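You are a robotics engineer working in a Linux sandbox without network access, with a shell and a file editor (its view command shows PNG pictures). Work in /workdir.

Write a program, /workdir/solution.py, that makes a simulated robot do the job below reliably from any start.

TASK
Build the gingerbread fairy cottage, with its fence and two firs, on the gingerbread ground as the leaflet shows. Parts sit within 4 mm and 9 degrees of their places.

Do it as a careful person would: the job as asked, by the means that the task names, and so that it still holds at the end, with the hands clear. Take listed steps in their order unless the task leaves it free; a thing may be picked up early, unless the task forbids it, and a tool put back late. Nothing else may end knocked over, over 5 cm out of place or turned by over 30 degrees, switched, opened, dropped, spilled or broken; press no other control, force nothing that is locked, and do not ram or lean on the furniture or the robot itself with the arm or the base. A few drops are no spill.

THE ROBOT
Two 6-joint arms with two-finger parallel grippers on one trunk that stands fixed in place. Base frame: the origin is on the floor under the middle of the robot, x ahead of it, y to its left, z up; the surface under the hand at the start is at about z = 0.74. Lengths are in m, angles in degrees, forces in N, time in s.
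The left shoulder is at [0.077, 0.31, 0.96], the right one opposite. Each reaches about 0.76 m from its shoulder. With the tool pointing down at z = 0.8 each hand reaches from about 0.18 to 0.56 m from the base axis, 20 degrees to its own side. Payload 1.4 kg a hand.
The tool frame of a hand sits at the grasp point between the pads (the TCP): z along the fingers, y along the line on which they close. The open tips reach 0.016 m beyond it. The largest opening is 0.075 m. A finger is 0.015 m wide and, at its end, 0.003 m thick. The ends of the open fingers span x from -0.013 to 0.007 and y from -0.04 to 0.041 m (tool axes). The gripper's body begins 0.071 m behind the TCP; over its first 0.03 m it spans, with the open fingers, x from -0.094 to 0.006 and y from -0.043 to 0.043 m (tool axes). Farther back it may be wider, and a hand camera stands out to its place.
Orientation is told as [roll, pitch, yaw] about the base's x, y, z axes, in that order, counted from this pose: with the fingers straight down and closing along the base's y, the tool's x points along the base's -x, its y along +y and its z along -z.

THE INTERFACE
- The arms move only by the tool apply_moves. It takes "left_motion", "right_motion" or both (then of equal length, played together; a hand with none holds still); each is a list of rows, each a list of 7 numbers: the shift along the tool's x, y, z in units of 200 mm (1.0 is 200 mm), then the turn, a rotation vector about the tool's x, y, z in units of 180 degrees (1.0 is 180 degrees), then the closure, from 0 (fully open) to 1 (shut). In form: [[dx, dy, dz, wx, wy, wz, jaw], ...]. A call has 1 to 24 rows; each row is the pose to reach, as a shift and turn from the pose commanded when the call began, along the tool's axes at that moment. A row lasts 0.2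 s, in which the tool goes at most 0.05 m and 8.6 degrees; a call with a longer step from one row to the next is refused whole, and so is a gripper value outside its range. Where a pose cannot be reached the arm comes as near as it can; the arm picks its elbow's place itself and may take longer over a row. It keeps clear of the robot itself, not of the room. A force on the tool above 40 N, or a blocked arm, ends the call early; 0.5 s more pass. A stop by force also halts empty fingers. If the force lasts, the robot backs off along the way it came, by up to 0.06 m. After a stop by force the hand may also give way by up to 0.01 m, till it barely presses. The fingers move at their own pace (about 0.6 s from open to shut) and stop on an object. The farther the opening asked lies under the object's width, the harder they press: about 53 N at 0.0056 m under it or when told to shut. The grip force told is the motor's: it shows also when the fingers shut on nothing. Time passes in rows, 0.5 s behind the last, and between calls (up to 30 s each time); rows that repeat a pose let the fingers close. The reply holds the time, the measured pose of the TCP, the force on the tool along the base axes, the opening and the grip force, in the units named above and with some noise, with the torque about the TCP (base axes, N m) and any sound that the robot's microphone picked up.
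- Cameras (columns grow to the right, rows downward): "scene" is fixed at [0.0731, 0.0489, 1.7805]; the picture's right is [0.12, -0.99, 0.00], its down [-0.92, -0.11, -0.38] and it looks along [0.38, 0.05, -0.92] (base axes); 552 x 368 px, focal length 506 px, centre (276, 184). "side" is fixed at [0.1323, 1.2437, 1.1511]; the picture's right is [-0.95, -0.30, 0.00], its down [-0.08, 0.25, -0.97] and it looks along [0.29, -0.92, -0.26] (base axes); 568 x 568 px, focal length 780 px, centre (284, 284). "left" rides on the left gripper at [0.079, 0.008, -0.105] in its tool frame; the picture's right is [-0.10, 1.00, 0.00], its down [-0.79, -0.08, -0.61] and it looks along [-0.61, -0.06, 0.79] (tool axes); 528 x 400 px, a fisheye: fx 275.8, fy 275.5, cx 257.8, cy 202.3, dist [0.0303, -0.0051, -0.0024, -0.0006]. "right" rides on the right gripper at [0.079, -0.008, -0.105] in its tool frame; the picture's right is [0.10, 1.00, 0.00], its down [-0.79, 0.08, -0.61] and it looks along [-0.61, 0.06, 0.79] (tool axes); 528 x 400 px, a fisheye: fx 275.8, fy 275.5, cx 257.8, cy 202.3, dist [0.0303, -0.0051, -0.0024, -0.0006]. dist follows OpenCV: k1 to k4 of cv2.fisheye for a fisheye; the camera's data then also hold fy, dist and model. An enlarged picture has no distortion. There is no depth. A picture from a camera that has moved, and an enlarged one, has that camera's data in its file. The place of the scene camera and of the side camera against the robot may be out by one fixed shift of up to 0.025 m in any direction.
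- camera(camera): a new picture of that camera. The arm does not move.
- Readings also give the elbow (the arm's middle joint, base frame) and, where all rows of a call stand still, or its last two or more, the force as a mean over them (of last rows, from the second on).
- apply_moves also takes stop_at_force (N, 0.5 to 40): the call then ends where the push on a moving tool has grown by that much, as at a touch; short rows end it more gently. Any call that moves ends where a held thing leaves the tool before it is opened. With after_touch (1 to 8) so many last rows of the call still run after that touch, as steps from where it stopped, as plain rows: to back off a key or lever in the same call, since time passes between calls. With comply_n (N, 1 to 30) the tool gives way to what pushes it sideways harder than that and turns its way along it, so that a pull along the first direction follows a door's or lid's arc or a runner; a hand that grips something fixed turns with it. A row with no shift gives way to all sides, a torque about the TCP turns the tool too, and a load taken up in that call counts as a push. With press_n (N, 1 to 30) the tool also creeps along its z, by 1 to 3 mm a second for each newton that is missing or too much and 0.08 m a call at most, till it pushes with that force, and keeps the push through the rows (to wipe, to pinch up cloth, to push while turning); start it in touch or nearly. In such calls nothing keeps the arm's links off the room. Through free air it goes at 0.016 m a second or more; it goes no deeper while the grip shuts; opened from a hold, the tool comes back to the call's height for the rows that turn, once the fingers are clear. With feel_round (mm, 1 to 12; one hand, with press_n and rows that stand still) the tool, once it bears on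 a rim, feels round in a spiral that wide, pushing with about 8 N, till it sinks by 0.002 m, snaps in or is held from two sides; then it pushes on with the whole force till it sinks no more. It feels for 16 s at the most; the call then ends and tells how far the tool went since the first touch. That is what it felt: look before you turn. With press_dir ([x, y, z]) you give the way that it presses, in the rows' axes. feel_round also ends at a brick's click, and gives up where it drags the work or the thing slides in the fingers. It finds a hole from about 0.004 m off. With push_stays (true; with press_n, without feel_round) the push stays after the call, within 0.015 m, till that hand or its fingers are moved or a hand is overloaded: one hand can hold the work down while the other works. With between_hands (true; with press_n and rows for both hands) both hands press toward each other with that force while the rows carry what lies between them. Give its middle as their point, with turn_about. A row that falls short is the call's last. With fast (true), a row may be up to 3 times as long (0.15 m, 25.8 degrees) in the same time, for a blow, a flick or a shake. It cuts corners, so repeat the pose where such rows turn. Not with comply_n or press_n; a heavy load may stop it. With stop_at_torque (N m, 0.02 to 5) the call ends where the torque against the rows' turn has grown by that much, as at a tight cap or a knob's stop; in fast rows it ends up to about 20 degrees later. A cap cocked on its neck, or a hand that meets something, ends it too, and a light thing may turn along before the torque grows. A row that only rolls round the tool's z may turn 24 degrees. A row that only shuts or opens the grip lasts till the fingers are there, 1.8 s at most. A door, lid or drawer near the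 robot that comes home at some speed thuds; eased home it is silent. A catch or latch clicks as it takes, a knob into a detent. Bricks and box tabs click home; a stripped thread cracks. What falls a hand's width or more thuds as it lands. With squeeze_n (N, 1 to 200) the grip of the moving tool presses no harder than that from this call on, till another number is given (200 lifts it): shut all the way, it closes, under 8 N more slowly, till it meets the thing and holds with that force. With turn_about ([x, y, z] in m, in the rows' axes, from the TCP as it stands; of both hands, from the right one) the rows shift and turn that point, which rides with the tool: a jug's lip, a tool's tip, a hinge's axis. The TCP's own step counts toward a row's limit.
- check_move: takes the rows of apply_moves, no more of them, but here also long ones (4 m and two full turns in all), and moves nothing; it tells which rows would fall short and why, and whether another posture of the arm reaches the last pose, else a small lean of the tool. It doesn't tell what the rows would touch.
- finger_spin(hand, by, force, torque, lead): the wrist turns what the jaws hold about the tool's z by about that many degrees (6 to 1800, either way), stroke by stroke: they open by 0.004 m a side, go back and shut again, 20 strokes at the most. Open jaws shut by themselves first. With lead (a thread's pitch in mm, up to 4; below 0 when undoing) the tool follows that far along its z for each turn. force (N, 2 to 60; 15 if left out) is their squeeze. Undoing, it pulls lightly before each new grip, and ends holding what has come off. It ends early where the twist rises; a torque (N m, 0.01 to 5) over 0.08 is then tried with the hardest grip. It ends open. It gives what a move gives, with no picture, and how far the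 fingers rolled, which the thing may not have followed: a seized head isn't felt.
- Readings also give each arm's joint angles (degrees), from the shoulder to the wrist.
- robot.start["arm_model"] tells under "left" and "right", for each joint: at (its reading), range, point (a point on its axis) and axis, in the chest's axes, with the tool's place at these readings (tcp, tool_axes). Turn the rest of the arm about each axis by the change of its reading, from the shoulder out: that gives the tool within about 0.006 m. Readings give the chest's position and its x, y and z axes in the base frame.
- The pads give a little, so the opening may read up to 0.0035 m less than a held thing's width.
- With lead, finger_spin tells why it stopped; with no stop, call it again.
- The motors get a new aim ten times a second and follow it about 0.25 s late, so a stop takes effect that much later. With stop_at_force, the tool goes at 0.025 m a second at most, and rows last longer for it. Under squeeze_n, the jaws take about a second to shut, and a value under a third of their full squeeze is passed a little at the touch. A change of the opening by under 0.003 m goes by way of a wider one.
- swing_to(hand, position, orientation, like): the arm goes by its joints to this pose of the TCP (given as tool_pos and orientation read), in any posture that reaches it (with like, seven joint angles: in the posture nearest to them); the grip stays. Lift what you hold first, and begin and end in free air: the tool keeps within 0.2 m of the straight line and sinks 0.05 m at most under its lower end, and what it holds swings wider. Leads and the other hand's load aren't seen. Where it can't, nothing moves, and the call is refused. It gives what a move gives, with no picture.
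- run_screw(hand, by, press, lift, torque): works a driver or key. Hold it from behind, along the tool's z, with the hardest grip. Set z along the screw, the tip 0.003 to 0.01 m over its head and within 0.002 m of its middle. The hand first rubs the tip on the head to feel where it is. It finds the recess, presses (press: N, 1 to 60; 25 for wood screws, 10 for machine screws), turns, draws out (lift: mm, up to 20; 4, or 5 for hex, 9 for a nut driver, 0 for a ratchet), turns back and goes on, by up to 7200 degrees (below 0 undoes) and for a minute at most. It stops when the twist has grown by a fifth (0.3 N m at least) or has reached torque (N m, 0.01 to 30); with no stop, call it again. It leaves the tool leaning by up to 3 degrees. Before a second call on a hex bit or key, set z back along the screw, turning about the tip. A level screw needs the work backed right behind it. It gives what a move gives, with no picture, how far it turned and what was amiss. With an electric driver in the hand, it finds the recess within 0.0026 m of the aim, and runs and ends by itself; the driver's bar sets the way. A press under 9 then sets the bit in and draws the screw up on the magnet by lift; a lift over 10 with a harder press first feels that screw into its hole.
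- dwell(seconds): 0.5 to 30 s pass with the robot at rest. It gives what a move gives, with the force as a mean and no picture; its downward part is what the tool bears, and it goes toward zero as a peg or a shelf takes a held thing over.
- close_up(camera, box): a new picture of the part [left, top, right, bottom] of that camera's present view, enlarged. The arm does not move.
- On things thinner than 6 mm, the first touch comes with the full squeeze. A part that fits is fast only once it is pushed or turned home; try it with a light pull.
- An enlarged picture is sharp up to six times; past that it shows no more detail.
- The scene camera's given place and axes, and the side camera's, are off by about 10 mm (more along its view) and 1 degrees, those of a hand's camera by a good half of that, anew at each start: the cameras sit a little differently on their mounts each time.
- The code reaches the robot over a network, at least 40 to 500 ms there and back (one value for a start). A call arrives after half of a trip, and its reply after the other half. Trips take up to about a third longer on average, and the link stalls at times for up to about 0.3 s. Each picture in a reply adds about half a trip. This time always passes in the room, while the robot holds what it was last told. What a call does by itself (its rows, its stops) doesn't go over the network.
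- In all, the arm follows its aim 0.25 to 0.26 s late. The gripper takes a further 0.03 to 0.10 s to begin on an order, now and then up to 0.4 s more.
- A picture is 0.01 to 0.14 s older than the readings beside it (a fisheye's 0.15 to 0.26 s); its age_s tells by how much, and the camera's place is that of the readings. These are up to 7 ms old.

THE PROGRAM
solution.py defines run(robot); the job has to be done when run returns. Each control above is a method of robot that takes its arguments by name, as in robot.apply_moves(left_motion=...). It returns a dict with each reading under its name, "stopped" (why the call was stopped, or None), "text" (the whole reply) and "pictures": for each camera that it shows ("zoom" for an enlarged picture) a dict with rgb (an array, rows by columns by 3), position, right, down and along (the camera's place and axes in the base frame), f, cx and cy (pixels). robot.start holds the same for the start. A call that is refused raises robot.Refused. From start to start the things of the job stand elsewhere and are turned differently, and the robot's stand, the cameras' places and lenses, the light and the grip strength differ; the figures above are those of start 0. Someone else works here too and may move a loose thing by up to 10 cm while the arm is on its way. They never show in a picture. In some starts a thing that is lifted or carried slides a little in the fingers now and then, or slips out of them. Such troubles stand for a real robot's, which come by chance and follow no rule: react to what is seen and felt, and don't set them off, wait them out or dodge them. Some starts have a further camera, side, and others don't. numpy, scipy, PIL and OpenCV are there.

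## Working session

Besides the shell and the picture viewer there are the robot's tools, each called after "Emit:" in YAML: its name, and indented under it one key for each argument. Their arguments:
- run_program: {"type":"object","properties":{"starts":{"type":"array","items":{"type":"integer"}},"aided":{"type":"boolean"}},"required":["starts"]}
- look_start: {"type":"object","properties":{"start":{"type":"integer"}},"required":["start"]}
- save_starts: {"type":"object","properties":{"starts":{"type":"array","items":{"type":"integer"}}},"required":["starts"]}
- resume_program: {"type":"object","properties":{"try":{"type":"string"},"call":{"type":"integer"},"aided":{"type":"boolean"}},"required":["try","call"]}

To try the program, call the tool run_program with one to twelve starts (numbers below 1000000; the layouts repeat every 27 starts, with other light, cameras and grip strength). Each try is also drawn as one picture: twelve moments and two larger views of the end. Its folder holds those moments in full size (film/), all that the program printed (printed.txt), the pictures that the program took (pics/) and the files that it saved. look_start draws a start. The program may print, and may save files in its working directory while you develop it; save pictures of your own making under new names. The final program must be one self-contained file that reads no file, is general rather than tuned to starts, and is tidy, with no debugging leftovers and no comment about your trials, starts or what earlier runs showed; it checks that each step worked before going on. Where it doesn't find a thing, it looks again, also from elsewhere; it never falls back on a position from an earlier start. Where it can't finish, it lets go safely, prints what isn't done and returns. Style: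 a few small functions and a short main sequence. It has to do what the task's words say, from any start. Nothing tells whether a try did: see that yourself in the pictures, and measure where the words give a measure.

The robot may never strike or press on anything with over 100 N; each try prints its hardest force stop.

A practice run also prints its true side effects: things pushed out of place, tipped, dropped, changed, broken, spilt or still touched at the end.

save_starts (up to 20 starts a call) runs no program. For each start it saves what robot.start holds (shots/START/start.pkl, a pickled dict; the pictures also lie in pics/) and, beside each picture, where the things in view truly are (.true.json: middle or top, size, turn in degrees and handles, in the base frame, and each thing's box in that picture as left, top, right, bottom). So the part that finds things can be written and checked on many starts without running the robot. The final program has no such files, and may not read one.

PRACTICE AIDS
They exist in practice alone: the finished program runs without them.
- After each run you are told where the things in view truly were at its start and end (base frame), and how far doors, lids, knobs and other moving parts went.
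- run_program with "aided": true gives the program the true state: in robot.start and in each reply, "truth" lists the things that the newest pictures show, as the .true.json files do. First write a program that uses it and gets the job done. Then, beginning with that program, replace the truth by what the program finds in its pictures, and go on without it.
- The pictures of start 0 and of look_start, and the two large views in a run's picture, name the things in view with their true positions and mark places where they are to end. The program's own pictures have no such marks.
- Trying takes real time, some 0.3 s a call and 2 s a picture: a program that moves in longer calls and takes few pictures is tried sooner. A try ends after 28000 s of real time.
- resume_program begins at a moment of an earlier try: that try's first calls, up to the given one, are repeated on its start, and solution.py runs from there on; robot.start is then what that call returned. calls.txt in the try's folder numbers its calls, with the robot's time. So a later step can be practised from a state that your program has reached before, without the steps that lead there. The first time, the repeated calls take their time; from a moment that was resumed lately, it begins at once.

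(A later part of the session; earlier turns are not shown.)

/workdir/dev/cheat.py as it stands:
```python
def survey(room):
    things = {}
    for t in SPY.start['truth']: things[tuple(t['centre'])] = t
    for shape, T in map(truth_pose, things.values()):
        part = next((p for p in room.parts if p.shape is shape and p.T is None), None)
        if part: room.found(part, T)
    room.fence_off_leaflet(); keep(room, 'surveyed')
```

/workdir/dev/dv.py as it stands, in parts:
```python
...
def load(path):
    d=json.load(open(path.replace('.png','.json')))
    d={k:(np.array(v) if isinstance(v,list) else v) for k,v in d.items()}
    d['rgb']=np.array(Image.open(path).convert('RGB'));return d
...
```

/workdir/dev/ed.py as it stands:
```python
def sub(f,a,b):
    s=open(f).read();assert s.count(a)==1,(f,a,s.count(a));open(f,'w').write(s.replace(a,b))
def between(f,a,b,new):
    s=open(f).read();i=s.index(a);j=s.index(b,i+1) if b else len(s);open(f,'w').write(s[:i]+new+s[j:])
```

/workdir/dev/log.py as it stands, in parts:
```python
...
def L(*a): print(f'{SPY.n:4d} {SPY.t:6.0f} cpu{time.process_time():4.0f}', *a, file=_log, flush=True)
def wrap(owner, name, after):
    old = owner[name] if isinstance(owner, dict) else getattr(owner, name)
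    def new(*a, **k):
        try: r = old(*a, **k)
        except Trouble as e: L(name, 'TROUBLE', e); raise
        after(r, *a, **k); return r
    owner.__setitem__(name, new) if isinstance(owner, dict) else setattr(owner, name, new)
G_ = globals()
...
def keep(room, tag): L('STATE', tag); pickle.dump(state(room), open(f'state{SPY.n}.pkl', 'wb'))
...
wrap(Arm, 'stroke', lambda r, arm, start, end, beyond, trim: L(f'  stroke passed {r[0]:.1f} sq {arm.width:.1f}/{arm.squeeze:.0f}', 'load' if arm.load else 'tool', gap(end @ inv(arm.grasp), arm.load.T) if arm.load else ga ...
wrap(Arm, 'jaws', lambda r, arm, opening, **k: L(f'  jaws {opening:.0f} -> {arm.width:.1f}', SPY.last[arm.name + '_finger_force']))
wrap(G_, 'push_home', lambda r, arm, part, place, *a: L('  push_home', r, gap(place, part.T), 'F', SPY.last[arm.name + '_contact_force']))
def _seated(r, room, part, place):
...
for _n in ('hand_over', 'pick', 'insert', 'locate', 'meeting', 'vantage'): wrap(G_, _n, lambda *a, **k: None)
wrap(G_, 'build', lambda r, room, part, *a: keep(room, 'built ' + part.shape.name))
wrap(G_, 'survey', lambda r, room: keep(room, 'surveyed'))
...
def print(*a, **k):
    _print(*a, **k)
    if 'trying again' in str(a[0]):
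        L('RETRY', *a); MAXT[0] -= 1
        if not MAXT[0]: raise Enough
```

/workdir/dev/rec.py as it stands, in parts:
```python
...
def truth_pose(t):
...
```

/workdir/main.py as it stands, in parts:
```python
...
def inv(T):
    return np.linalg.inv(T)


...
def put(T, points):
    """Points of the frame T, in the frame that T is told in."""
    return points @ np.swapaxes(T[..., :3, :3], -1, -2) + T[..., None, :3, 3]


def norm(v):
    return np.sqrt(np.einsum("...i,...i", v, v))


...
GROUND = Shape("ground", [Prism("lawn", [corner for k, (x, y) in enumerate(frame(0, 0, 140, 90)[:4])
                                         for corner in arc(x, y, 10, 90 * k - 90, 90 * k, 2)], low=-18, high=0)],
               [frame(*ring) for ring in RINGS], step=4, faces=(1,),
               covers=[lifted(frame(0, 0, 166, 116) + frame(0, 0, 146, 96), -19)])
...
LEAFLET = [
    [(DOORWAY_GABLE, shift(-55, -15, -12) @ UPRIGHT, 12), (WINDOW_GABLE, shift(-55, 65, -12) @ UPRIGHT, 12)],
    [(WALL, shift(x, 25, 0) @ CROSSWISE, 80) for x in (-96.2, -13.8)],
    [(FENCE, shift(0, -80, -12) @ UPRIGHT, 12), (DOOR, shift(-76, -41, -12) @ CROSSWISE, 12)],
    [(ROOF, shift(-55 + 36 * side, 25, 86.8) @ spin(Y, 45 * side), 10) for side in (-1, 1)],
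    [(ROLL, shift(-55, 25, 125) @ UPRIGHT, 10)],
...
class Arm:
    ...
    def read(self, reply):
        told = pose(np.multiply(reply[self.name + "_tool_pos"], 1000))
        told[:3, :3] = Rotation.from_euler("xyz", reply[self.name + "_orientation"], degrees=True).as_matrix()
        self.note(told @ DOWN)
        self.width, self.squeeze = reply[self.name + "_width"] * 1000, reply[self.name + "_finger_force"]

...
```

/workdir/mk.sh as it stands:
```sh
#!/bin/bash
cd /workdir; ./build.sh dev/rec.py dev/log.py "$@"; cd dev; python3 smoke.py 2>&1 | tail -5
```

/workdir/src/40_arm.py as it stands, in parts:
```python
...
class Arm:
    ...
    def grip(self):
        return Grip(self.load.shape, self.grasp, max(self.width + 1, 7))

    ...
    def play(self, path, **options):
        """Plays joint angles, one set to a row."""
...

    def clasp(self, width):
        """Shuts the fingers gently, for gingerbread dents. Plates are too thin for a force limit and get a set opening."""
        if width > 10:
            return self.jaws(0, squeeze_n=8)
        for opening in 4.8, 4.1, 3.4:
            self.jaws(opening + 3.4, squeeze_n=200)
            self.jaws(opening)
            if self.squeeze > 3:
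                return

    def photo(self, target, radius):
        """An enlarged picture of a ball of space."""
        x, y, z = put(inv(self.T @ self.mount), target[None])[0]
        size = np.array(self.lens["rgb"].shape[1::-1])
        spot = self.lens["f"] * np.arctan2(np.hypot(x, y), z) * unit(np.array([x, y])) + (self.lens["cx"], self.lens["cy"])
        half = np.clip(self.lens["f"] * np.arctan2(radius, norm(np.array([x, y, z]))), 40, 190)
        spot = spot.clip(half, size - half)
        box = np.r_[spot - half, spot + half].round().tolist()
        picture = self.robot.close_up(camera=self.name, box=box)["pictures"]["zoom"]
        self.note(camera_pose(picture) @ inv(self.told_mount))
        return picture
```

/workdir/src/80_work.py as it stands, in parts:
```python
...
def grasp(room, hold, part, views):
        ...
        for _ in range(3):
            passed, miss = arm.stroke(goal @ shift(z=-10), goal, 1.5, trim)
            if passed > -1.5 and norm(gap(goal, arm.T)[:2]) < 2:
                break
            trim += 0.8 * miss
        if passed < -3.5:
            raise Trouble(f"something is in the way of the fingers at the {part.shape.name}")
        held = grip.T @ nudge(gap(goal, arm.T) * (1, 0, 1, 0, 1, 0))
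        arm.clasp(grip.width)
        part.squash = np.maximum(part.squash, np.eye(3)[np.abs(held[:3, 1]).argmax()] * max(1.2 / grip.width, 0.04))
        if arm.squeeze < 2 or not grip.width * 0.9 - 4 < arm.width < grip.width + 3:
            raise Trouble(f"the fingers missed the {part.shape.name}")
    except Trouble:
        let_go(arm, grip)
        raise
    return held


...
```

```bash
cd /workdir && cat src/30_vision.py
```

```text
# ---------------------------------------------------------------- measuring in pictures

# log(red / green) and log(green / blue) of each material under neutral light, and how far they may stray
COLOURS = dict(ginger=(0.42, 0.42, 0.16), red=(0.73, 0.16, 0.22), fir=(-0.26, 0.48, 0.14), lawn=(-0.1, 0.52, 0.14),
               cocoa=(0.33, 0.18, 0.12), wafer=(0.19, 0.48, 0.11))
FIRM = np.zeros(3)  # the squash of a thing that no hand has gripped


class View:
    """An undistorted picture with the pose of its camera, and the hands and other things that may hide something."""

    def __init__(self, picture, T, target, hands):
        self.T, self.f, self.centre = T, float(picture["f"]), np.float32([picture["cx"], picture["cy"]])
        self.range, self.hands, self.blockers = norm(target - T[:3, 3]), hands, hands
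        rgb = cv2.GaussianBlur(np.float32(picture["rgb"]), (0, 0), 0.8)
        red, green, blue = cv2.split(np.log(rgb + 3))
        self.layers = cv2.merge([red - green, green - blue, green / 2, np.log(rgb[..., 2] + 30)])

    def pixels(self, seen):
        """Where points of the camera's frame show."""
        return self.centre + self.f * seen[..., :2] / np.maximum(seen[..., 2:], 1)


def sample(image, pixels):
    pixels = np.float32(pixels)
    return cv2.remap(image, pixels[..., 0], pixels[..., 1], cv2.INTER_LINEAR)


def likeness(layers, colour):
    """From 0 to 1, how well a colour matches a material."""
    *wanted, leeway = COLOURS[colour]
    return 1 / (1 + (norm(layers[..., :2] - np.float32(wanted)) / leeway) ** 4)


def in_sight(eye, points, blockers):
    """Which points no blocker hides. A blocker is a shape with its pose."""
    free = np.ones(len(points), bool)
    for shape, T in blockers:
        local = put(inv(T), np.r_[points, [eye]])
        start, way, length = local[:-1], unit(local[-1] - local[:-1]), norm(local[-1] - local[:-1]) - 35
        nearest = np.einsum("ni,ni->n", shape.middle - start, way)
        near = np.nonzero(free & (norm(start + nearest[:, None] * way - shape.middle) < shape.radius))[0]
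        steps = (nearest[near, None] + np.arange(-shape.radius, shape.radius, 5)).clip(3, length[near, None])
        free[near] = shape.distance(start[near, None] + steps[..., None] * way[near, None]).min(1) > -1
    return free


def features(shape, T, eye, blockers, every=1):
    """The icing and the outlines that show from the eye: (is icing, colour, rows of place, direction, outward).

    Left out are outlines with icing in front of them, and a foot that may stand in a rack.
    """
    local = put(inv(T), eye[None])[0]
    facing = np.einsum("ni,ni->n", shape.icing[:, 2], unit(local - shape.icing[:, 0]))
    groups = [(True, shape.prisms[0].colour, shape.icing[facing > 0.2][::every])]
    beads = shape.icing[facing > -0.02, 0][::every] - local
    for prism, edges in zip(shape.prisms, shape.edges):
        outline = edges[np.einsum("nki,ni->nk", edges[:, 2:], local - edges[:, 0]).prod(1) < 0][::every]
        rays = outline[:, 0] - local
        depth = unit(rays) @ beads.T
        outline = outline[~np.any((norm(beads) ** 2 - depth ** 2 < 2 ** 2) & (depth < norm(rays)[:, None]), 1)]
        groups.append((False, prism.colour, np.concatenate([outline[:, :2], outline[:, 2:].sum(1, keepdims=True)], 1)))
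    points = put(T, np.concatenate([rows[:, 0] for _, _, rows in groups]))
    standing = put(T, shape.cloud)[:, 2].max() > LAWN + 25
    free = in_sight(eye, points, blockers) & (points[:, 2] > (RACK + 1) * standing)
    shares = np.split(free, np.cumsum([len(rows) for _, _, rows in groups]))
    return [(icing, colour, rows[share]) for (icing, colour, rows), share in zip(groups, shares) if share.any()]


def insight(shape, T, eye, blockers):
    """What a picture from the eye would tell about a pose, as an information matrix."""
    total, local = np.zeros((6, 6)), put(inv(T), eye[None])[0]
    for icing, _, rows in features(shape, T, eye, blockers, every=4):
        across = unit(np.cross(rows[:, 1], local - rows[:, 0]))
        J = np.c_[across, np.cross(rows[:, 0] - shape.middle, across) / shape.radius]
        total += J.T @ J * (1 if icing else 0.4)
    return total * 300 / norm(local - shape.middle)


def trace(view, seen, icing, colour, rows, reach):
    """Seeks each feature across its line, up to reach from where the pose seen from the camera puts it.

    Gives rows of the place on the shape, the line's normal in the picture and the pixel found,
    and how many features lie in the picture at all.
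    """
    place = put(seen, rows[:, 0])
    pixel, ahead, outward = (view.pixels(place + step) for step in
                             (0, rows[:, 1] @ seen[:3, :3].T, rows[:, 2] @ seen[:3, :3].T))
    normal = unit(ahead - pixel) @ np.array([[0, 1], [-1, 0]])
    normal *= np.where(np.einsum("ni,ni->n", normal, outward - pixel) < 0, -1, 1)[:, None]
    shown = np.all((pixel > 4) & (pixel < np.array(view.layers.shape[1::-1]) - 5), 1)
    if not shown.any():
        return np.zeros((0, 7)), 0
    rows, pixel, normal = rows[shown], pixel[shown], normal[shown]
    step = max(0.25 * view.f / np.median(place[:, 2]), 0.4)  # pixels for a quarter of a mm
    span = 8 if icing else 5
    count = round(4 * reach) + span
    offsets = np.arange(-count, count + 1) * step
    profile = sample(view.layers, pixel[:, None] + offsets[:, None] * normal[:, None])
    match = likeness(profile, colour)
    before, here, after = np.s_[:, :-2 * span], np.s_[:, span:-span], np.s_[:, 2 * span:]
    if icing:
        bright = gaussian_filter1d(profile[..., 3], 2, axis=1)
        gate = (bright[here] - np.maximum(bright[before], bright[after])) * np.maximum(match[before], match[after]) / 0.3
        strength = bright[here]
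    else:
        strength = norm(gaussian_filter1d(profile[..., :3], 1.5, axis=1, order=1))[here]
        gate = match[before] - match[after] / (1 + (norm(profile[before] - profile[after]) / 0.45) ** 4)
    peak = (strength[:, 1:-1] >= strength[:, :-2]) & (strength[:, 1:-1] > strength[:, 2:]) & (gate[:, 1:-1] > 0.3)
    offsets = offsets[span:-span]
    merit = peak * np.minimum(gate[:, 1:-1], 1) * (2 - np.abs(offsets[1:-1]) / offsets[-1])
    found = np.nonzero(peak.any(1))[0]
    best = merit[found].argmax(1) + 1
    a, b, c = (strength[found, best + k] for k in (-1, 0, 1))
    offset = offsets[best] + step * 0.5 * (a - c) / (a - 2 * b + c)
    return np.c_[rows[found, 0], normal[found], pixel[found] + offset[:, None] * normal[found]], len(rows)


def misses(view, seen, traced):
    """By how many mm the traced features miss, and how that changes with the thing's pose and size and the camera's pose."""
    place, normal = put(seen, traced[:, :3]), traced[:, 3:5]
    miss = np.einsum("ni,ni->n", view.pixels(place) - traced[:, 5:], normal) * place[:, 2] / view.f
    slope = np.c_[normal, -np.einsum("ni,ni->n", normal, place[:, :2]) / place[:, 2]]
    own, point = slope @ unit(seen[:3, :3].T).T, traced[:, :3] * norm(seen[:3, :3].T)
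    return miss, np.c_[own, np.radians(np.cross(point, own)), own * point, -slope, -np.radians(np.cross(place, slope))]


def fit(things, views, reaches=(5, 4, 3, 2, 1.5, 1, 1)):
    """Adjusts things and cameras together until the shapes lie on the pictures; the last camera stays as it is.

    things: for each its shape, its presumed pose, how far that may be off (six numbers, own axes)
    and by what share it may be squashed along each axis. Each picture's blur may shift all outlines a little.
    Gives the poses, and for each thing and view the share of its features that agree.
    """
    shapes, count = [thing[0] for thing in things], len(things)
    poses = presumed = np.array([thing[1] for thing in things] + [view.T for view in views])
    doubts = np.full((len(poses), 9), 1e-4)
    doubts[:count] += [np.r_[off, squash] for _, _, off, squash in things]
    extra = usual = -0.5 * doubts[:, 6:]  # the strain of a thing, the blur of a picture
    doubts[count:-1, :6], doubts[count:, 6] = (1.5, 1.5, 1.5, 0.3, 0.3, 0.3), 0.2
    groups = [(k, count + j, group) for k, shape in enumerate(shapes) for j, view in enumerate(views)
              for group in features(shape, poses[k], view.T[:3, 3], [*zip(shapes, poses), *view.blockers])]

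    def seen(k, j):
        return views[j - count], inv(poses[j]) @ poses[k] * np.exp([*extra[k], 0])

    for reach in reaches:
        traces = [(k, j, not group[0], *trace(*seen(k, j), *group, reach)) for k, j, group in groups]
        for _ in range(3):
            H, g = np.diag(doubts.ravel() ** -2), (np.c_[gap(presumed, poses), extra - usual] / doubts ** 2).ravel()
            agree, shown = np.zeros((count, len(views))), np.full((count, len(views)), 20.0)
            for k, j, outline, traced, number in traces:
                miss, J = misses(*seen(k, j), traced)
                miss, J = miss + outline * extra[j, 0], np.c_[J, np.full(len(J), outline)]
                at, weighted = np.r_[9 * k:9 * k + 9, 9 * j:9 * j + 7], J.T * (2 / (1 + (miss / (0.35 * reach)) ** 2) ** 2)
                H[np.ix_(at, at)] += weighted @ J
                g[at] += weighted @ miss
                agree[k, j - count] += np.sum(np.abs(miss) < 0.6)
                shown[k, j - count] += number
            change = -np.linalg.solve(H, g).reshape(-1, 9)
            poses, extra = poses @ nudge(change[:, :6]), extra + change[:, 6:]
    return poses[:count], agree / shown


# ---------------------------------------------------------------- seeking in pictures

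def unexplained(view):
    """A mask of the pixels that no blocker covers."""
    mask = np.ones(view.layers.shape[:2], np.uint8)
    for shape, T in view.blockers:
        for cover in shape.covers:
            seen = put(inv(view.T) @ T, cover)
            if seen[:, 2].min() > 20:
                cv2.fillPoly(mask, [np.int32(view.pixels(seen))], 0)
    return cv2.erode(mask, np.ones((3, 3), np.uint8))


def hints(view, shape):
    """Maps of a picture for a shape's probes (its material, its second material, icing), and its pixels to the mm."""
    scale = view.f / view.range
    kernel = np.ones((2 * round(2 * scale) + 3,) * 2, np.uint8)
    lines = cv2.morphologyEx(view.layers[..., 3], cv2.MORPH_TOPHAT, kernel)
    maps = [likeness(view.layers, prism.colour) for prism in (shape.prisms[0], shape.prisms[-1])]
    maps[0] = cv2.morphologyEx(maps[0], cv2.MORPH_CLOSE, kernel)
    maps.append((lines / 0.35).clip(0, 1) * maps[0])
    return cv2.merge(maps) * unexplained(view)[..., None], scale


def guesses(view, shape, rests, count=30000):
    """Poses that put a point of the shape on a pixel of its colour; rests are its poses but for place and heading."""
    rows, columns = np.nonzero(hints(view, shape)[0][..., 0] > 0.6)
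    if len(rows) < 30:
        return np.zeros((0, 4, 4))
    rays = lifted((np.c_[columns, rows] - view.centre)[RANDOM.integers(len(rows), size=count)] / view.f, 1) @ view.T[:3, :3].T
    poses = spin(Z, RANDOM.uniform(0, 360, count)) @ RANDOM.choice(rests, count)
    points = put(poses, RANDOM.choice(shape.probes[shape.probes[:, 3] > 0, :3], (count, 1)))[:, 0]
    poses[:, :3, 3] += view.T[:3, 3] + rays * (points[:, 2:] - view.T[2, 3]) / np.minimum(rays[:, 2:], -0.1) - points
    return poses


def rating(shape, poses, views, maps, every):
    """How well the shape's probes, in each of the poses, match the pictures."""
    points, weights = shape.probes[::every, :3], shape.probes[::every, 3:] * every
    total = np.zeros(len(poses))
    for view, image in zip(views, maps):
        for first in range(0, len(poses), 2000):
            seen = np.float32(inv(view.T) @ poses[first:first + 2000])
            seen[np.einsum("ni,ni->n", seen[:, :3, 2], seen[:, :3, 3]) > 0, :, 2] *= -1  # the face towards the camera
            found = sample(image, view.pixels(put(seen, points)))
            total[first:first + 2000] += found.reshape(len(seen), -1) @ weights.ravel()
    return total / len(views)


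def seek(shape, poses, spread, views):
    """The best few poses that can be bred from the given ones, varied by spread along their own axes."""
    sharp = [hints(view, shape) for view in views]
    for blur, rounds in (3, ((7, 1500, 0), (2, 200, 1), (2, 100, 0.6))), (1, ((1, 60, 0.5), (1, 30, 0.3), (1, 6, 0.15))):
        maps = [cv2.GaussianBlur(image, (0, 0), blur * scale) for image, scale in sharp]
        for every, keep, scale in rounds:
            if scale:
                changes = nudge(RANDOM.normal(size=(1500 // len(poses) + 1, len(poses), 6)) * spread * scale)
                poses = np.r_[poses, (poses @ changes).reshape(-1, 4, 4)]
            poses = poses[np.argsort(-rating(shape, poses, views, maps, every))]
            cells = np.round(put(poses, shape.middle[None])[:, 0] / 12)
            _, firsts = np.unique(cells, axis=0, return_index=True)
            poses = poses[np.union1d(np.sort(firsts)[:keep // 2], np.arange(min(keep // 2, len(poses))))]
    return poses, rating(shape, poses, views, maps, 1)
```

```bash
cd /workdir/dev && cat dv.py | head -60; python3 - <<'E'
import pickle,glob
def calls(d):
    f=open(d+'/calls.pkl','rb');o=[]
    try:
        while 1:o.append(pickle.load(f))
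    except EOFError: return o
seen=0
for d in sorted(glob.glob('../runs/017*')+glob.glob('../runs/021*')):
    try: c=calls(d)
    except Exception: continue
    for k,(n,kw,r) in enumerate(c):
        if r.get('stopped') and seen<4: seen+=1;print(d,k,r['stopped'],[x for x in r.keys()],r['text'][:400].replace('\n',' | '))
E
```

```text
import sys,json,pickle,time
sys.path.insert(0,'/workdir')
import main as M
from main import *
from PIL import Image
np.set_printoptions(precision=2,suppress=True,linewidth=170)
def load(path):
    d=json.load(open(path.replace('.png','.json')))
    d={k:(np.array(v) if isinstance(v,list) else v) for k,v in d.items()}
    d['rgb']=np.array(Image.open(path).convert('RGB'));return d
def camT(p):
    R=np.c_[p['right'],p['down'],p['along']];u,_,v=np.linalg.svd(R)
    T=np.eye(4);T[:3,:3]=u@v;T[:3,3]=np.array(p['position'])*1e3;return T
def save(f,im): Image.fromarray(np.uint8(im)).save(f)
def tile(ims,cols,f=None):
    h=max(i.shape[0] for i in ims);w=max(i.shape[1] for i in ims);rows=-(-len(ims)//cols)
    o=np.zeros((h*rows,w*cols,3),np.uint8)
    for k,i in enumerate(ims): o[k//cols*h:k//cols*h+i.shape[0],k%cols*w:k%cols*w+i.shape[1]]=i
    if f: save(f,o)
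    return o
def rectify(rgb,view,T,xr,yr,z,s=6,lines=(),gridstep=10,gain=1.4):
    xs=np.arange(xr[0],xr[1],1/s)+.5/s;ys=np.arange(yr[1],yr[0],-1/s)-.5/s
    A,B=np.meshgrid(xs,ys)
    uv=view.pixels(put(inv(view.T)@T,np.stack([A,B,0*A+z],-1))).astype(np.float32)
    im=np.uint8(np.clip(cv2.remap(rgb,uv[...,0],uv[...,1],cv2.INTER_CUBIC)*gain,0,255))
    o=im.copy()
    if gridstep:
      for x in range(int(np.ceil(xr[0]/gridstep))*gridstep,int(xr[1]),gridstep):
        u=int((x-xr[0])*s);cv2.line(o,(u,0),(u,im.shape[0]),(0,255,255),1)
      for y in range(int(np.ceil(yr[0]/gridstep))*gridstep,int(yr[1]),gridstep):
        v=int((yr[1]-y)*s);cv2.line(o,(0,v),(im.shape[1],v),(0,255,255),1)
      im=cv2.addWeighted(im,.7,o,.3,0)
      for x in range(int(np.ceil(xr[0]/10))*10,int(xr[1]),10): cv2.putText(im,str(x),(int((x-xr[0])*s)+1,10),0,.4,(0,0,255))
      for y in range(int(np.ceil(yr[0]/10))*10,int(yr[1]),10): cv2.putText(im,str(y),(0,int((yr[1]-y)*s)-2),0,.4,(0,0,255))
    for p in lines:
        cv2.circle(im,(int(((p[0]-xr[0])*s-.5)*8),int(((yr[1]-p[1])*s-.5)*8)),10,(0,80,255),-1,cv2.LINE_AA,3)
    return im
def overlay(rgb,view,items,scale=1):
    im=cv2.resize(np.uint8(rgb),None,fx=scale,fy=scale,interpolation=cv2.INTER_CUBIC)
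    for shape,T in items:
        for icing,colour,rows in features(shape,T,view.T[:3,3],list(items)+list(view.blockers)):
            for u,v in (view.pixels(put(inv(view.T)@T,rows[:,0]))+.5)*scale-.5:
                if abs(u)<5e3 and abs(v)<5e3: cv2.circle(im,(int(u*8),int(v*8)),8,(255,0,255) if icing else (0,255,255),-1,cv2.LINE_AA,3)
    return im
def calls(run):
    out=[]
    with open(f'/workdir/runs/{run}/calls.pkl','rb') as f:
        while True:
            try: out.append(pickle.load(f))
            except Exception: return out
def pic(c):
    p=dict(list(c[2]['pictures'].values())[0]);p['rgb']=cv2.imdecode(p['rgb'],1);return p
exec(open('/workdir/dev/rec.py').read().split('def truth_pose')[1].join(['def truth_pose','']))
def truths(n):
    things={}
    for cam in('scene','side'):
        for t in json.load(open(f'/workdir/shots/{n}/pics/000_{cam}.true.json'))['things']: things[tuple(t['centre'])]=t
    return [(s,T) for s,T in map(truth_pose,things.values()) if s]
def room9(n):
    "calibrated room and views of run 009"
../runs/017_start8 87 stopped in row 1 (left hand): the held thing left the tool; the commanded pose is now the measured one ['stopped', 'text', 't', 'left_tool_pos', 'left_orientation', 'left_contact_force', 'left_mean force', 'left_moment', 'left_width', 'left_finger_force', 'left_joint angles', 'left_elbow', 'right_tool_pos', 'right_orientation', 'right_contact_force', 'right_mean force', 'right_moment', 'right_width', 'right_finger_force', 'right_joint angles', 'right_elbow', "left joints allow a turn about the tool's z of", 'chest position', 'chest axes', 'stopped in row 1 (left hand)', 'truth', 'pictures'] t: 225.3 | left_tool_pos: [0.5139, 0.3629, 0.8451] | left_orientation: [4.4, -29.6, 77.2] | left_contact_force: [-1.4, 0.8, 0.1] |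 left_mean force: [1.24, -0.37, 0.48] | left_moment: [0.0, 0.01, 0.03] | left_width: 0.0055 | left_finger_force: 1.3 | left_joint angles: [-2.2, 45.3, 0.0, 72.5, 58.7, 119.7, 75.2] | left_elbow: [0.2673, 0.3068, 1.146] | right_tool_pos: [0.2616, -0.4711, 1.1073] | right_orientation: [-13.4, 
../runs/017_start8 88 stopped (left hand): the held thing left the tool; the commanded pose is now the measured one ['stopped', 'text', 't', 'left_tool_pos', 'left_orientation', 'left_contact_force', 'left_moment', 'left_width', 'left_finger_force', 'left_joint angles', 'left_elbow', 'right_tool_pos', 'right_orientation', 'right_contact_force', 'right_moment', 'right_width', 'right_finger_force', 'right_joint angles', 'right_elbow', 'chest position', 'chest axes', 'stopped (left hand)', 'truth', 'pictures'] t: 226.3 | left_tool_pos: [0.514, 0.3628, 0.8452] | left_orientation: [4.4, -29.6, 77.2] | left_contact_force: [-0.1, -0.3, 0.2] | left_moment: [-0.02, -0.02, 0.01] | left_width: 0.005 | left_finger_force: 2.4 | left_joint angles: [-2.2, 45.3, 0.0, 72.4, 58.7, 119.7, 75.2] | left_elbow: [0.2673, 0.3068, 1.146] | right_tool_pos: [0.2615, -0.4711, 1.1073] | right_orientation: [-13.4, -21.3, -2.3] | right_contact_force: [
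../runs/017_start8 151 stopped in row 1 (left hand): the held thing left the tool; the commanded pose is now the measured one ['stopped', 'text', 't', 'left_tool_pos', 'left_orientation', 'left_contact_force', 'left_mean force', 'left_moment', 'left_width', 'left_finger_force', 'left_joint angles', 'left_elbow', 'right_tool_pos', 'right_orientation', 'right_contact_force', 'right_mean force', 'right_moment', 'right_width', 'right_finger_force', 'right_joint angles', 'right_elbow', "left joints allow a turn about the tool's z of", 'chest position', 'chest axes', 'stopped in row 1 (left hand)', 'truth', 'pictures'] t: 358.5 | left_tool_pos: [0.5635, 0.3512, 0.8442] | left_orientation: [-4.7, 29.5, -103.3] | left_contact_force: [-1.2, -0.1, -0.1] | left_mean force: [-0.93, -0.01, 0.2] | left_moment: [-0.11, -0.01, 0.02] | left_width: 0.0054 | left_finger_force: 1.1 | left_joint angles: [8.0, 60.4, 0.0, 54.7, 67.2, 119.7, -93.5] | left_elbow: [0.3057, 0.2641, 1.0911] | right_tool_pos: [0.2639, -0.4716, 1.1051] | right_orientation: 
../runs/017_start8 216 stopped in row 1 (left hand): the held thing left the tool; the commanded pose is now the measured one ['stopped', 'text', 't', 'left_tool_pos', 'left_orientation', 'left_contact_force', 'left_mean force', 'left_moment', 'left_width', 'left_finger_force', 'left_joint angles', 'left_elbow', 'right_tool_pos', 'right_orientation', 'right_contact_force', 'right_mean force', 'right_moment', 'right_width', 'right_finger_force', 'right_joint angles', 'right_elbow', "left joints allow a turn about the tool's z of", 'chest position', 'chest axes', 'stopped in row 1 (left hand)', 'truth', 'pictures'] t: 487.0 | left_tool_pos: [0.4591, 0.3858, 0.7962] | left_orientation: [-1.5, -14.5, 79.6] | left_contact_force: [-0.8, -0.1, -0.1] | left_mean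 force: [-0.41, -0.2, 0.34] | left_moment: [-0.01, 0.0, 0.01] | left_width: 0.0053 | left_finger_force: 2.6 | left_joint angles: [-12.5, 37.0, 0.0, 97.6, 38.2, 102.8, 66.2] | left_elbow: [0.234, 0.3413, 1.1706] | right_tool_pos: [0.2646, -0.4696, 1.1057] | right_orientation: [-1
```

```bash
cd /workdir && ls runs/017_start8 | head -30; ls runs | tail; cat runs/017_start8/printed.txt | head -40 | cut -c1-220; sed -n 60,120p dev/dv.py; python3 -c "
import json;d=json.load(open('shots/8/pics/000_scene.true.json'));print(d.keys())
for t in d['things']: print({k:v for k,v in t.items() if k!='box'})" | cut -c1-260
```

```text
calls.pkl
calls.txt
film
film.png
log.txt
meas.pkl
pics
printed.txt
solution.py
state141.pkl
state177.pkl
state206.pkl
state276.pkl
state33.pkl
state77.pkl
016_start9
017_start8
017_start9
018_start8
018_start9
019_start11
019_start9
020_start11
021_start11
021_start8
the left arm was stopped: stopped in row 1 (left hand): the held thing left the tool; the commanded pose is now the measured one; trying again
the left arm was stopped: stopped in row 1 (left hand): the held thing left the tool; the commanded pose is now the measured one; trying again
the left arm was stopped: stopped in row 1 (left hand): the held thing left the tool; the commanded pose is now the measured one; trying again
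the right arm was stopped: stopped in row 1 (right hand): the held thing left the tool; the commanded pose is now the measured one; trying again
end t=631 calls=290 cpu=111 built=4
    "calibrated room and views of run 009"
    C=calls(f'009_start{n}');LOG,parts=pickle.load(open(f'/workdir/runs/009_start{n}/log.pkl','rb'));cal,G=pickle.load(open(f'/workdir/runs/009_start{n}/cal.pkl','rb'))
    class R: start=pickle.load(open(f'/workdir/shots/{n}/start.pkl','rb'))
    room=Room(R);room.ground.T=G
    calibrate(room,{a:cal[a.name][3] for a in room.arms})
    out=[]
    for e in LOG:
        a=room.arms[e['arm']=='right'];p=pic(C[e['call']]);T=a.tool(e['reading'])
        out.append((e['tag'],p,T@a.mount,[(Hand(e['width']),T)],a))
    return room,out,parts
def toldT(d,h):
    T=pose(np.array(d[h+'_tool_pos'])*1e3);T[:3,:3]=Rotation.from_euler('xyz',d[h+'_orientation'],degrees=True).as_matrix();return T@DOWN
def moves(run):
    "(call no, side, aims incl. the one before, reading, reply)"
    aim={};out=[]
    for i,(name,kw,d) in enumerate(calls(run)):
        if name=='swing_to': aim[kw['hand']]=pose(np.array(kw['position'])*1e3)@np.block([[Rotation.from_euler('xyz',kw['orientation'],degrees=True).as_matrix(),np.zeros((3,1))],[np.zeros((1,3)),np.ones((1,1))]])@DOWN
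        if name=='apply_moves':
            for h,side in(('left',1),('right',-1)):
                if h+'_motion' in kw and h in aim:
                    rows=np.array(kw[h+'_motion'])[:,:6];T=aim[h]@nudge(np.r_[np.zeros((1,6)),rows]*(200,200,200,180,180,180));aim[h]=T[-1]
                    out.append((i,side,joints(side,T),joints(side,toldT(d,h)),d))
    return out
SH={s.name:s for st in LEAFLET for s,_,_ in st};SH['ground']=GROUND
def meas(run):
    out={}
    with open(f'/workdir/runs/{run}/meas.pkl','rb') as f:
        while True:
            try: m=pickle.load(f);out[m['n']]=m
            except Exception: return out
def mviews(C,m):
    out=[]
    for call,T,rng,bl in m['views']:
        p=pic(C[call]);v=View(p,T,T[:3,3]+T[:3,2]*rng,[(SH[s] if isinstance(s,str) else hand(s),U) for s,U in bl]);v.rgb=p['rgb'];out.append(v)
    return out
def show(run,ns,f='/workdir/v/a.png',size=None,lines=True,cols=4):
    C=calls(run);MS=meas(run);ims=[]
    for n in ns:
        m=MS[n]
        for v in mviews(C,m):
            im=overlay(v.rgb,v,[(SH[s],T) for s,T in zip(m['names'],m['after'])]) if lines else v.rgb
            ims.append(cv2.resize(im,(size,size),interpolation=cv2.INTER_AREA) if size else im)
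    return tile(ims,cols,f) if f else ims
import inspect
def fitall(things,views,**k):
    src=inspect.getsource(M.fit).replace('return poses[:count], agree / shown','global STRAIN;STRAIN=extra;return poses, agree / shown');g=dict(vars(M));exec(src,g);r=g['fit'](things,views,**k);fitall.strain=g['STRAIN'];return r
def refit(run,n,C=None,at='after',**k):
    C=C or calls(run);m=meas(run)[n];V=mviews(C,m);S=[SH[s] for s in m['names']]
    P,ag=fitall([(s,T,(6,6,6,4,4,4),q) for s,T,q in zip(S,m[at],m.get('squash',[(0,0,.25),FIRM]))],V,**k)
    return S,P,V,ag
def traced(v,items,k=0,reach=3,scale=3,gain=1.3,crop=True):
    "model points (cyan/magenta) and what trace finds (yellow) for item k"
    shape,T=items[k];g=np.uint8(np.clip(v.rgb*gain,0,255));im=cv2.resize(g,None,fx=scale,fy=scale,interpolation=cv2.INTER_CUBIC);seen=inv(v.T)@T;allp=[]
    dot=lambda p,c,r=8:cv2.circle(im,tuple(int(x*8) for x in (p+.5)*scale-.5),r,c,-1,cv2.LINE_AA,3)
    for g in M.features(shape,T,v.T[:3,3],list(items)+list(v.blockers)):
        px=v.pixels(put(seen,g[2][:,0]));allp.append(px)
        for p in px.clip(-999,2000): dot(p,(255,0,255) if g[0] else (0,255,255))
        for p in M.trace(v,seen,*g,reach)[0][:,5:7]: dot(p,(255,255,0),7)
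    if crop and allp:
        p=np.concatenate(allp);lo=((p.min(0)-12)*scale).clip(0).astype(int);hi=((p.max(0)+12)*scale).astype(int);im=im[lo[1]:hi[1],lo[0]:hi[0]]
    return im
dict_keys(['time_s', 'things'])
{'name': 'gingerbread ground', 'centre': [0.476, 0.065, 0.751], 'size': [0.32, 0.22, 0.022], 'yaw': -93.0, 'tilt': 0, 'foot_top_z': [0.74, 0.762]}
{'name': 'doorway gable', 'centre': [0.515, 0.381, 0.811], 'size': [0.156, 0.007, 0.13], 'yaw': -100.0, 'tilt': 4, 'foot_top_z': [0.746, 0.876]}
{'name': 'window gable', 'centre': [0.564, 0.373, 0.811], 'size': [0.156, 0.007, 0.13], 'yaw': -100.0, 'tilt': 4, 'foot_top_z': [0.746, 0.876]}
{'name': 'cottage door', 'centre': [0.476, -0.213, 0.775], 'size': [0.03, 0.007, 0.058], 'yaw': -100.0, 'tilt': 0, 'foot_top_z': [0.746, 0.804]}
{'name': 'cottage fence', 'centre': [0.46, -0.308, 0.771], 'size': [0.09, 0.007, 0.05], 'yaw': -100.0, 'tilt': 0, 'foot_top_z': [0.746, 0.796]}
{'name': 'cottage wall', 'centre': [0.412, 0.399, 0.776], 'size': [0.116, 0.007, 0.06], 'yaw': -100.0, 'tilt': 0, 'foot_top_z': [0.746, 0.806]}
{'name': 'forked fir half', 'centre': [0.524, -0.231, 0.788], 'size': [0.072, 0.007, 0.084], 'yaw': -100.0, 'tilt': 0, 'foot_top_z': [0.746, 0.83]}
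{'name': 'pointed fir half', 'centre': [0.573, -0.239, 0.792], 'size': [0.072, 0.007, 0.092], 'yaw': -100.0, 'tilt': 0, 'foot_top_z': [0.746, 0.838]}
{'name': 'cottage wall', 'centre': [0.461, 0.391, 0.776], 'size': [0.116, 0.007, 0.06], 'yaw': -100.0, 'tilt': 0, 'foot_top_z': [0.746, 0.806]}
{'name': 'forked fir half', 'centre': [0.506, -0.333, 0.788], 'size': [0.072, 0.007, 0.084], 'yaw': -100.0, 'tilt': 0, 'foot_top_z': [0.746, 0.83]}
{'name': 'pointed fir half', 'centre': [0.555, -0.342, 0.792], 'size': [0.072, 0.007, 0.092], 'yaw': -100.0, 'tilt': 0, 'foot_top_z': [0.746, 0.838]}
{'name': 'cottage roof', 'centre': [0.284, 0.369, 0.76], 'size': [0.092, 0.12, 0.025], 'yaw': -155.0, 'tilt': 0, 'foot_top_z': [0.748, 0.773]}
{'name': 'cottage roof', 'centre': [0.255, 0.217, 0.76], 'size': [0.092, 0.12, 0.025], 'yaw': -176.0, 'tilt': 0, 'foot_top_z': [0.748, 0.773]}
{'name': 'wafer ridge roll', 'centre': [0.289, -0.143, 0.761], 'size': [0.013, 0.12, 0.013], 'yaw': -78.0, 'tilt': 19, 'foot_top_z': [0.739, 0.784]}
{'name': 'moss brownie', 'centre': [0.338, -0.48, 0.758], 'size': [0.05, 0.085, 0.02], 'yaw': -90.0, 'tilt': 0, 'foot_top_z': [0.748, 0.768]}
{'name': 'marble roof board', 'centre': [0.284, 0.331, 0.744], 'size': [0.28, 0.1, 0.008], 'yaw': -91.0, 'tilt': 0, 'foot_top_z': [0.74, 0.748]}
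```

```bash
cd /workdir && python3 - <<'E'
exec(open('dev/ed.py').read())
import inspect;print(inspect.getsource(sub) if 0 else open('dev/ed.py').read())
E
```

```text
def sub(f,a,b):
    s=open(f).read();assert s.count(a)==1,(f,a,s.count(a));open(f,'w').write(s.replace(a,b))
def between(f,a,b,new):
    s=open(f).read();i=s.index(a);j=s.index(b,i+1) if b else len(s);open(f,'w').write(s[:i]+new+s[j:])
```

```bash
cd /workdir && python3 - <<'E'
exec(open('dev/ed.py').read())
between('src/40_arm.py','    def clasp(self','    def photo(','''    def clasp(self):
        """Shuts the fingers gently, for gingerbread dents. Where it gives under them, the call ends early and is repeated."""
        self.opening = 0
        for _ in range(3):
            with contextlib.suppress(Trouble):
                return self.play([self.aim] * 8, squeeze_n=7)

''')
sub('src/80_work.py','arm.clasp(grip.width)','arm.clasp()')
sub('src/80_work.py','max(1.2 / grip.width, 0.04)','max(1.8 / grip.width, 0.04)')
sub('dev/log.py',"wrap(G_, 'build', lambda r, room, part, *a: keep(room, 'built ' + part.shape.name))",'''def true_errors():
    things = [(t, *truth_pose(t)) for t in SPY.truth or ()]; G = [T for t, s, T in things if s is GROUND]; out = []
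    for t, s, T in things if G else ():
        if s is None or s is GROUND: continue
        c = put(inv(G[0]), np.array([t['centre']]) * 1e3)[0]
        off = min((c - put(p, s.middle[None])[0] for step in LEAFLET for sh, p, _ in step if sh is s), key=norm)
        if norm(off) < 40: out.append(f"{s.name[:4]}{np.array2string(off, precision=0)}t{t['tilt']}")
    return ' '.join(out)
wrap(G_, 'build', lambda r, room, part, *a: (keep(room, 'built ' + part.shape.name), L('TRUE', true_errors())))
wrap(Arm, 'clasp', lambda r, arm: L(f'  clasp -> {arm.width:.1f}', SPY.last[arm.name + '_finger_force']))''')
sub('dev/log.py',"wrap(Arm, 'jaws', lambda r, arm, opening, **k: L(f'  jaws {opening:.0f} -> {arm.width:.1f}', SPY.last[arm.name + '_finger_force']))\n","")
E
./mk.sh dev/cheat.py
```

```text
end t=42 calls=16 cpu=6 built=0
```

Emit:
run_program:
  starts: [8,9,6]
  aided: true

```text
start 8: the program ran to its end; ended at 1003 s after 432 calls; force stops 0; side effects: hut ridge is still touched; picture: runs/022_start8/film.png
truly, at the start (base frame, m): gingerbread ground middle [0.476, 0.065, 0.751], turned -93.0 degrees; doorway gable middle [0.515, 0.381, 0.811], turned -100.0 degrees; window gable middle [0.564, 0.373, 0.811], turned -100.0 degrees; cottage door middle [0.476, -0.213, 0.775], turned -100.0 degrees; cottage fence middle [0.46, -0.308, 0.771], turned -100.0 degrees; cottage wall middle [0.412, 0.399, 0.776], turned -100.0 degrees; forked fir half middle [0.524, -0.231, 0.788], turned -100.0 degrees; pointed fir half middle [0.573, -0.239, 0.792], turned -100.0 degrees; cottage wall middle [0.461, 0.391, 0.776], turned -100.0 degrees; forked fir half middle [0.506, -0.333, 0.788], turned -100.0 degrees; pointed fir half middle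 [0.555, -0.342, 0.792], turned -100.0 degrees; cottage roof middle [0.284, 0.369, 0.76], turned -155.0 degrees; cottage roof middle [0.255, 0.217, 0.76], turned -176.0 degrees; wafer ridge roll middle [0.289, -0.143, 0.761], turned -78.0 degrees; moss brownie middle [0.338, -0.48, 0.758], turned -90.0 degrees; marble roof board middle [0.284, 0.331, 0.744], turned -91.0 degrees
truly, at the end (base frame, m): gingerbread ground middle [0.476, 0.065, 0.751], turned -93.0 degrees; doorway gable middle [0.465, 0.12, 0.815], turned 87.0 degrees; window gable middle [0.549, 0.116, 0.815], turned 87.0 degrees; cottage door middle [0.44, 0.145, 0.779], turned -3.0 degrees; cottage fence middle [0.396, 0.07, 0.775], turned 87.0 degrees; cottage wall middle [0.508, 0.159, 0.792], turned 177.0 degrees; forked fir half middle [0.524, -0.231, 0.788], turned -100.0 degrees; pointed fir half middle [0.573, -0.239, 0.792], turned -100.0 degrees; cottage wall middle [0.504, 0.076, 0.792], turned 177.0 degrees; forked fir half middle [0.506, -0.333, 0.788], turned -100.0 degrees; pointed fir half middle [0.556, -0.342, 0.792], turned -100.0 degrees; cottage roof middle [0.505, 0.075, 0.855], turned 87.0 degrees; cottage roof middle [0.511, 0.16, 0.855], turned -93.0 degrees; wafer ridge roll middle [0.503, 0.118, 0.908], turned -93.0 degrees; fairy cottage leaflet middle [0.749, 0.1, 0.873], turned -89.0 degrees; gable drying rack middle [0.486, 0.386, 0.749], turned -100.0 degrees
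the right arm is at the end of its reach; trying again
the door cannot be made out over its place; trying again
the left arm is at the end of its reach; trying again
the ridge roll does not go in; trying again
end t=1002 calls=432 cpu=140 built=8

start 9: the program ran to its end; ended at 264 s after 115 calls; force stops 0; side effects: none; picture: runs/022_start9/film.png
truly, at the start (base frame, m): gingerbread ground middle [0.359, -0.022, 0.751], turned 11.0 degrees; doorway gable middle [0.487, 0.331, 0.811], turned -87.0 degrees; window gable middle [0.536, 0.333, 0.811], turned -87.0 degrees; cottage door middle [0.34, -0.245, 0.775], turned -98.0 degrees; cottage fence middle [0.327, -0.342, 0.771], turned -98.0 degrees; cottage wall middle [0.382, 0.326, 0.776], turned -87.0 degrees; forked fir half middle [0.389, -0.262, 0.788], turned -98.0 degrees; pointed fir half middle [0.438, -0.269, 0.792], turned -98.0 degrees; cottage wall middle [0.432, 0.328, 0.776], turned -87.0 degrees; forked fir half middle [0.375, -0.365, 0.788], turned -98.0 degrees; pointed fir half middle [0.424, -0.372, 0.792], turned -98.0 degrees; cottage roof middle [0.227, 0.378, 0.76], turned -111.0 degrees; cottage roof middle [0.232, 0.226, 0.76], turned 39.0 degrees; wafer ridge roll middle [0.529, -0.337, 0.746], turned -19.0 degrees; marble roof board middle [0.241, 0.284, 0.744], turned -89.0 degrees; marble wafer board middle [0.248, -0.28, 0.748], turned -90.0 degrees
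truly, at the end (base frame, m): gingerbread ground middle [0.359, -0.022, 0.751], turned 11.0 degrees; doorway gable middle [0.307, -0.05, 0.815], turned 11.0 degrees; window gable middle [0.292, 0.028, 0.815], turned -169.0 degrees; cottage door middle [0.34, -0.245, 0.775], turned -98.0 degrees; cottage fence middle [0.327, -0.342, 0.771], turned -98.0 degrees; cottage wall middle [0.34, -0.002, 0.792], turned 101.0 degrees; forked fir half middle [0.389, -0.262, 0.788], turned -98.0 degrees; pointed fir half middle [0.438, -0.269, 0.792], turned -98.0 degrees; cottage wall middle [0.431, 0.328, 0.776], turned -87.0 degrees; forked fir half middle [0.375, -0.365, 0.788], turned -98.0 degrees; pointed fir half middle [0.424, -0.372, 0.792], turned -98.0 degrees; cottage roof middle [0.227, 0.378, 0.76], turned -111.0 degrees; cottage roof middle [0.232, 0.226, 0.76], turned 39.0 degrees; wafer ridge roll middle [0.529, -0.337, 0.746], turned -19.0 degrees; gable drying rack middle [0.456, 0.329, 0.749], turned -87.0 degrees; marble roof board middle [0.241, 0.284, 0.744], turned -89.0 degrees
no hand can bring the wall to its place; trying again
no hand can bring the wall to its place; trying again
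no hand can bring the wall to its place; trying again
no hand can bring the wall to its place; trying again
end t=264 calls=115 cpu=72 built=3

start 6: the program ran to its end; ended at 603 s after 301 calls; force stops 0; side effects: hut front broken; picture: runs/022_start6/film.png
truly, at the start (base frame, m): gingerbread ground middle [0.402, 0.057, 0.751], turned -165.0 degrees; doorway gable middle [0.501, 0.368, 0.811], turned -77.0 degrees; window gable middle [0.55, 0.38, 0.811], turned -77.0 degrees; cottage door middle [0.429, -0.195, 0.775], turned -74.0 degrees; cottage fence middle [0.456, -0.288, 0.771], turned -74.0 degrees; cottage wall middle [0.4, 0.344, 0.776], turned -77.0 degrees; forked fir half middle [0.479, -0.19, 0.788], turned -74.0 degrees; pointed fir half middle [0.527, -0.176, 0.792], turned -74.0 degrees; cottage wall middle [0.448, 0.356, 0.776], turned -77.0 degrees; forked fir half middle [0.509, -0.29, 0.788], turned -74.0 degrees; pointed fir half middle [0.557, -0.276, 0.792], turned -74.0 degrees; cottage roof middle [0.266, 0.437, 0.76], turned 2.0 degrees; cottage roof middle [0.27, 0.287, 0.76], turned 2.0 degrees; wafer ridge roll middle [0.364, -0.176, 0.747], turned -172.0 degrees; marble roof board middle [0.268, 0.362, 0.744], turned -88.0 degrees; moss brownie middle [0.338, -0.48, 0.758], turned -90.0 degrees
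truly, at the end (base frame, m): gingerbread ground middle [0.402, 0.057, 0.751], turned -165.0 degrees; doorway gable middle [0.451, 0.088, 0.815], turned -164.0 degrees; window gable middle [0.55, 0.38, 0.811], turned -77.0 degrees; cottage door middle [0.429, -0.195, 0.775], turned -74.0 degrees; cottage fence middle [0.456, -0.288, 0.771], turned -74.0 degrees; cottage wall middle [0.399, 0.344, 0.776], turned -77.0 degrees; forked fir half middle [0.479, -0.19, 0.788], turned -74.0 degrees; pointed fir half middle [0.527, -0.176, 0.792], turned -74.0 degrees; cottage wall middle [0.448, 0.356, 0.776], turned -77.0 degrees; forked fir half middle [0.509, -0.29, 0.788], turned -74.0 degrees; pointed fir half middle [0.557, -0.276, 0.792], turned -74.0 degrees; cottage roof middle [0.266, 0.437, 0.76], turned 2.0 degrees; cottage roof middle [0.27, 0.287, 0.76], turned 2.0 degrees; wafer ridge roll middle [0.364, -0.176, 0.747], turned -172.0 degrees; moss brownie middle [0.338, -0.48, 0.758], turned -90.0 degrees; marble roof board middle [0.268, 0.362, 0.744], turned -88.0 degrees
the doorway gable does not go in; trying again
the doorway gable does not go in; trying again
Not finished: the doorway gable could not be put in
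end t=603 calls=301 cpu=91 built=0
```

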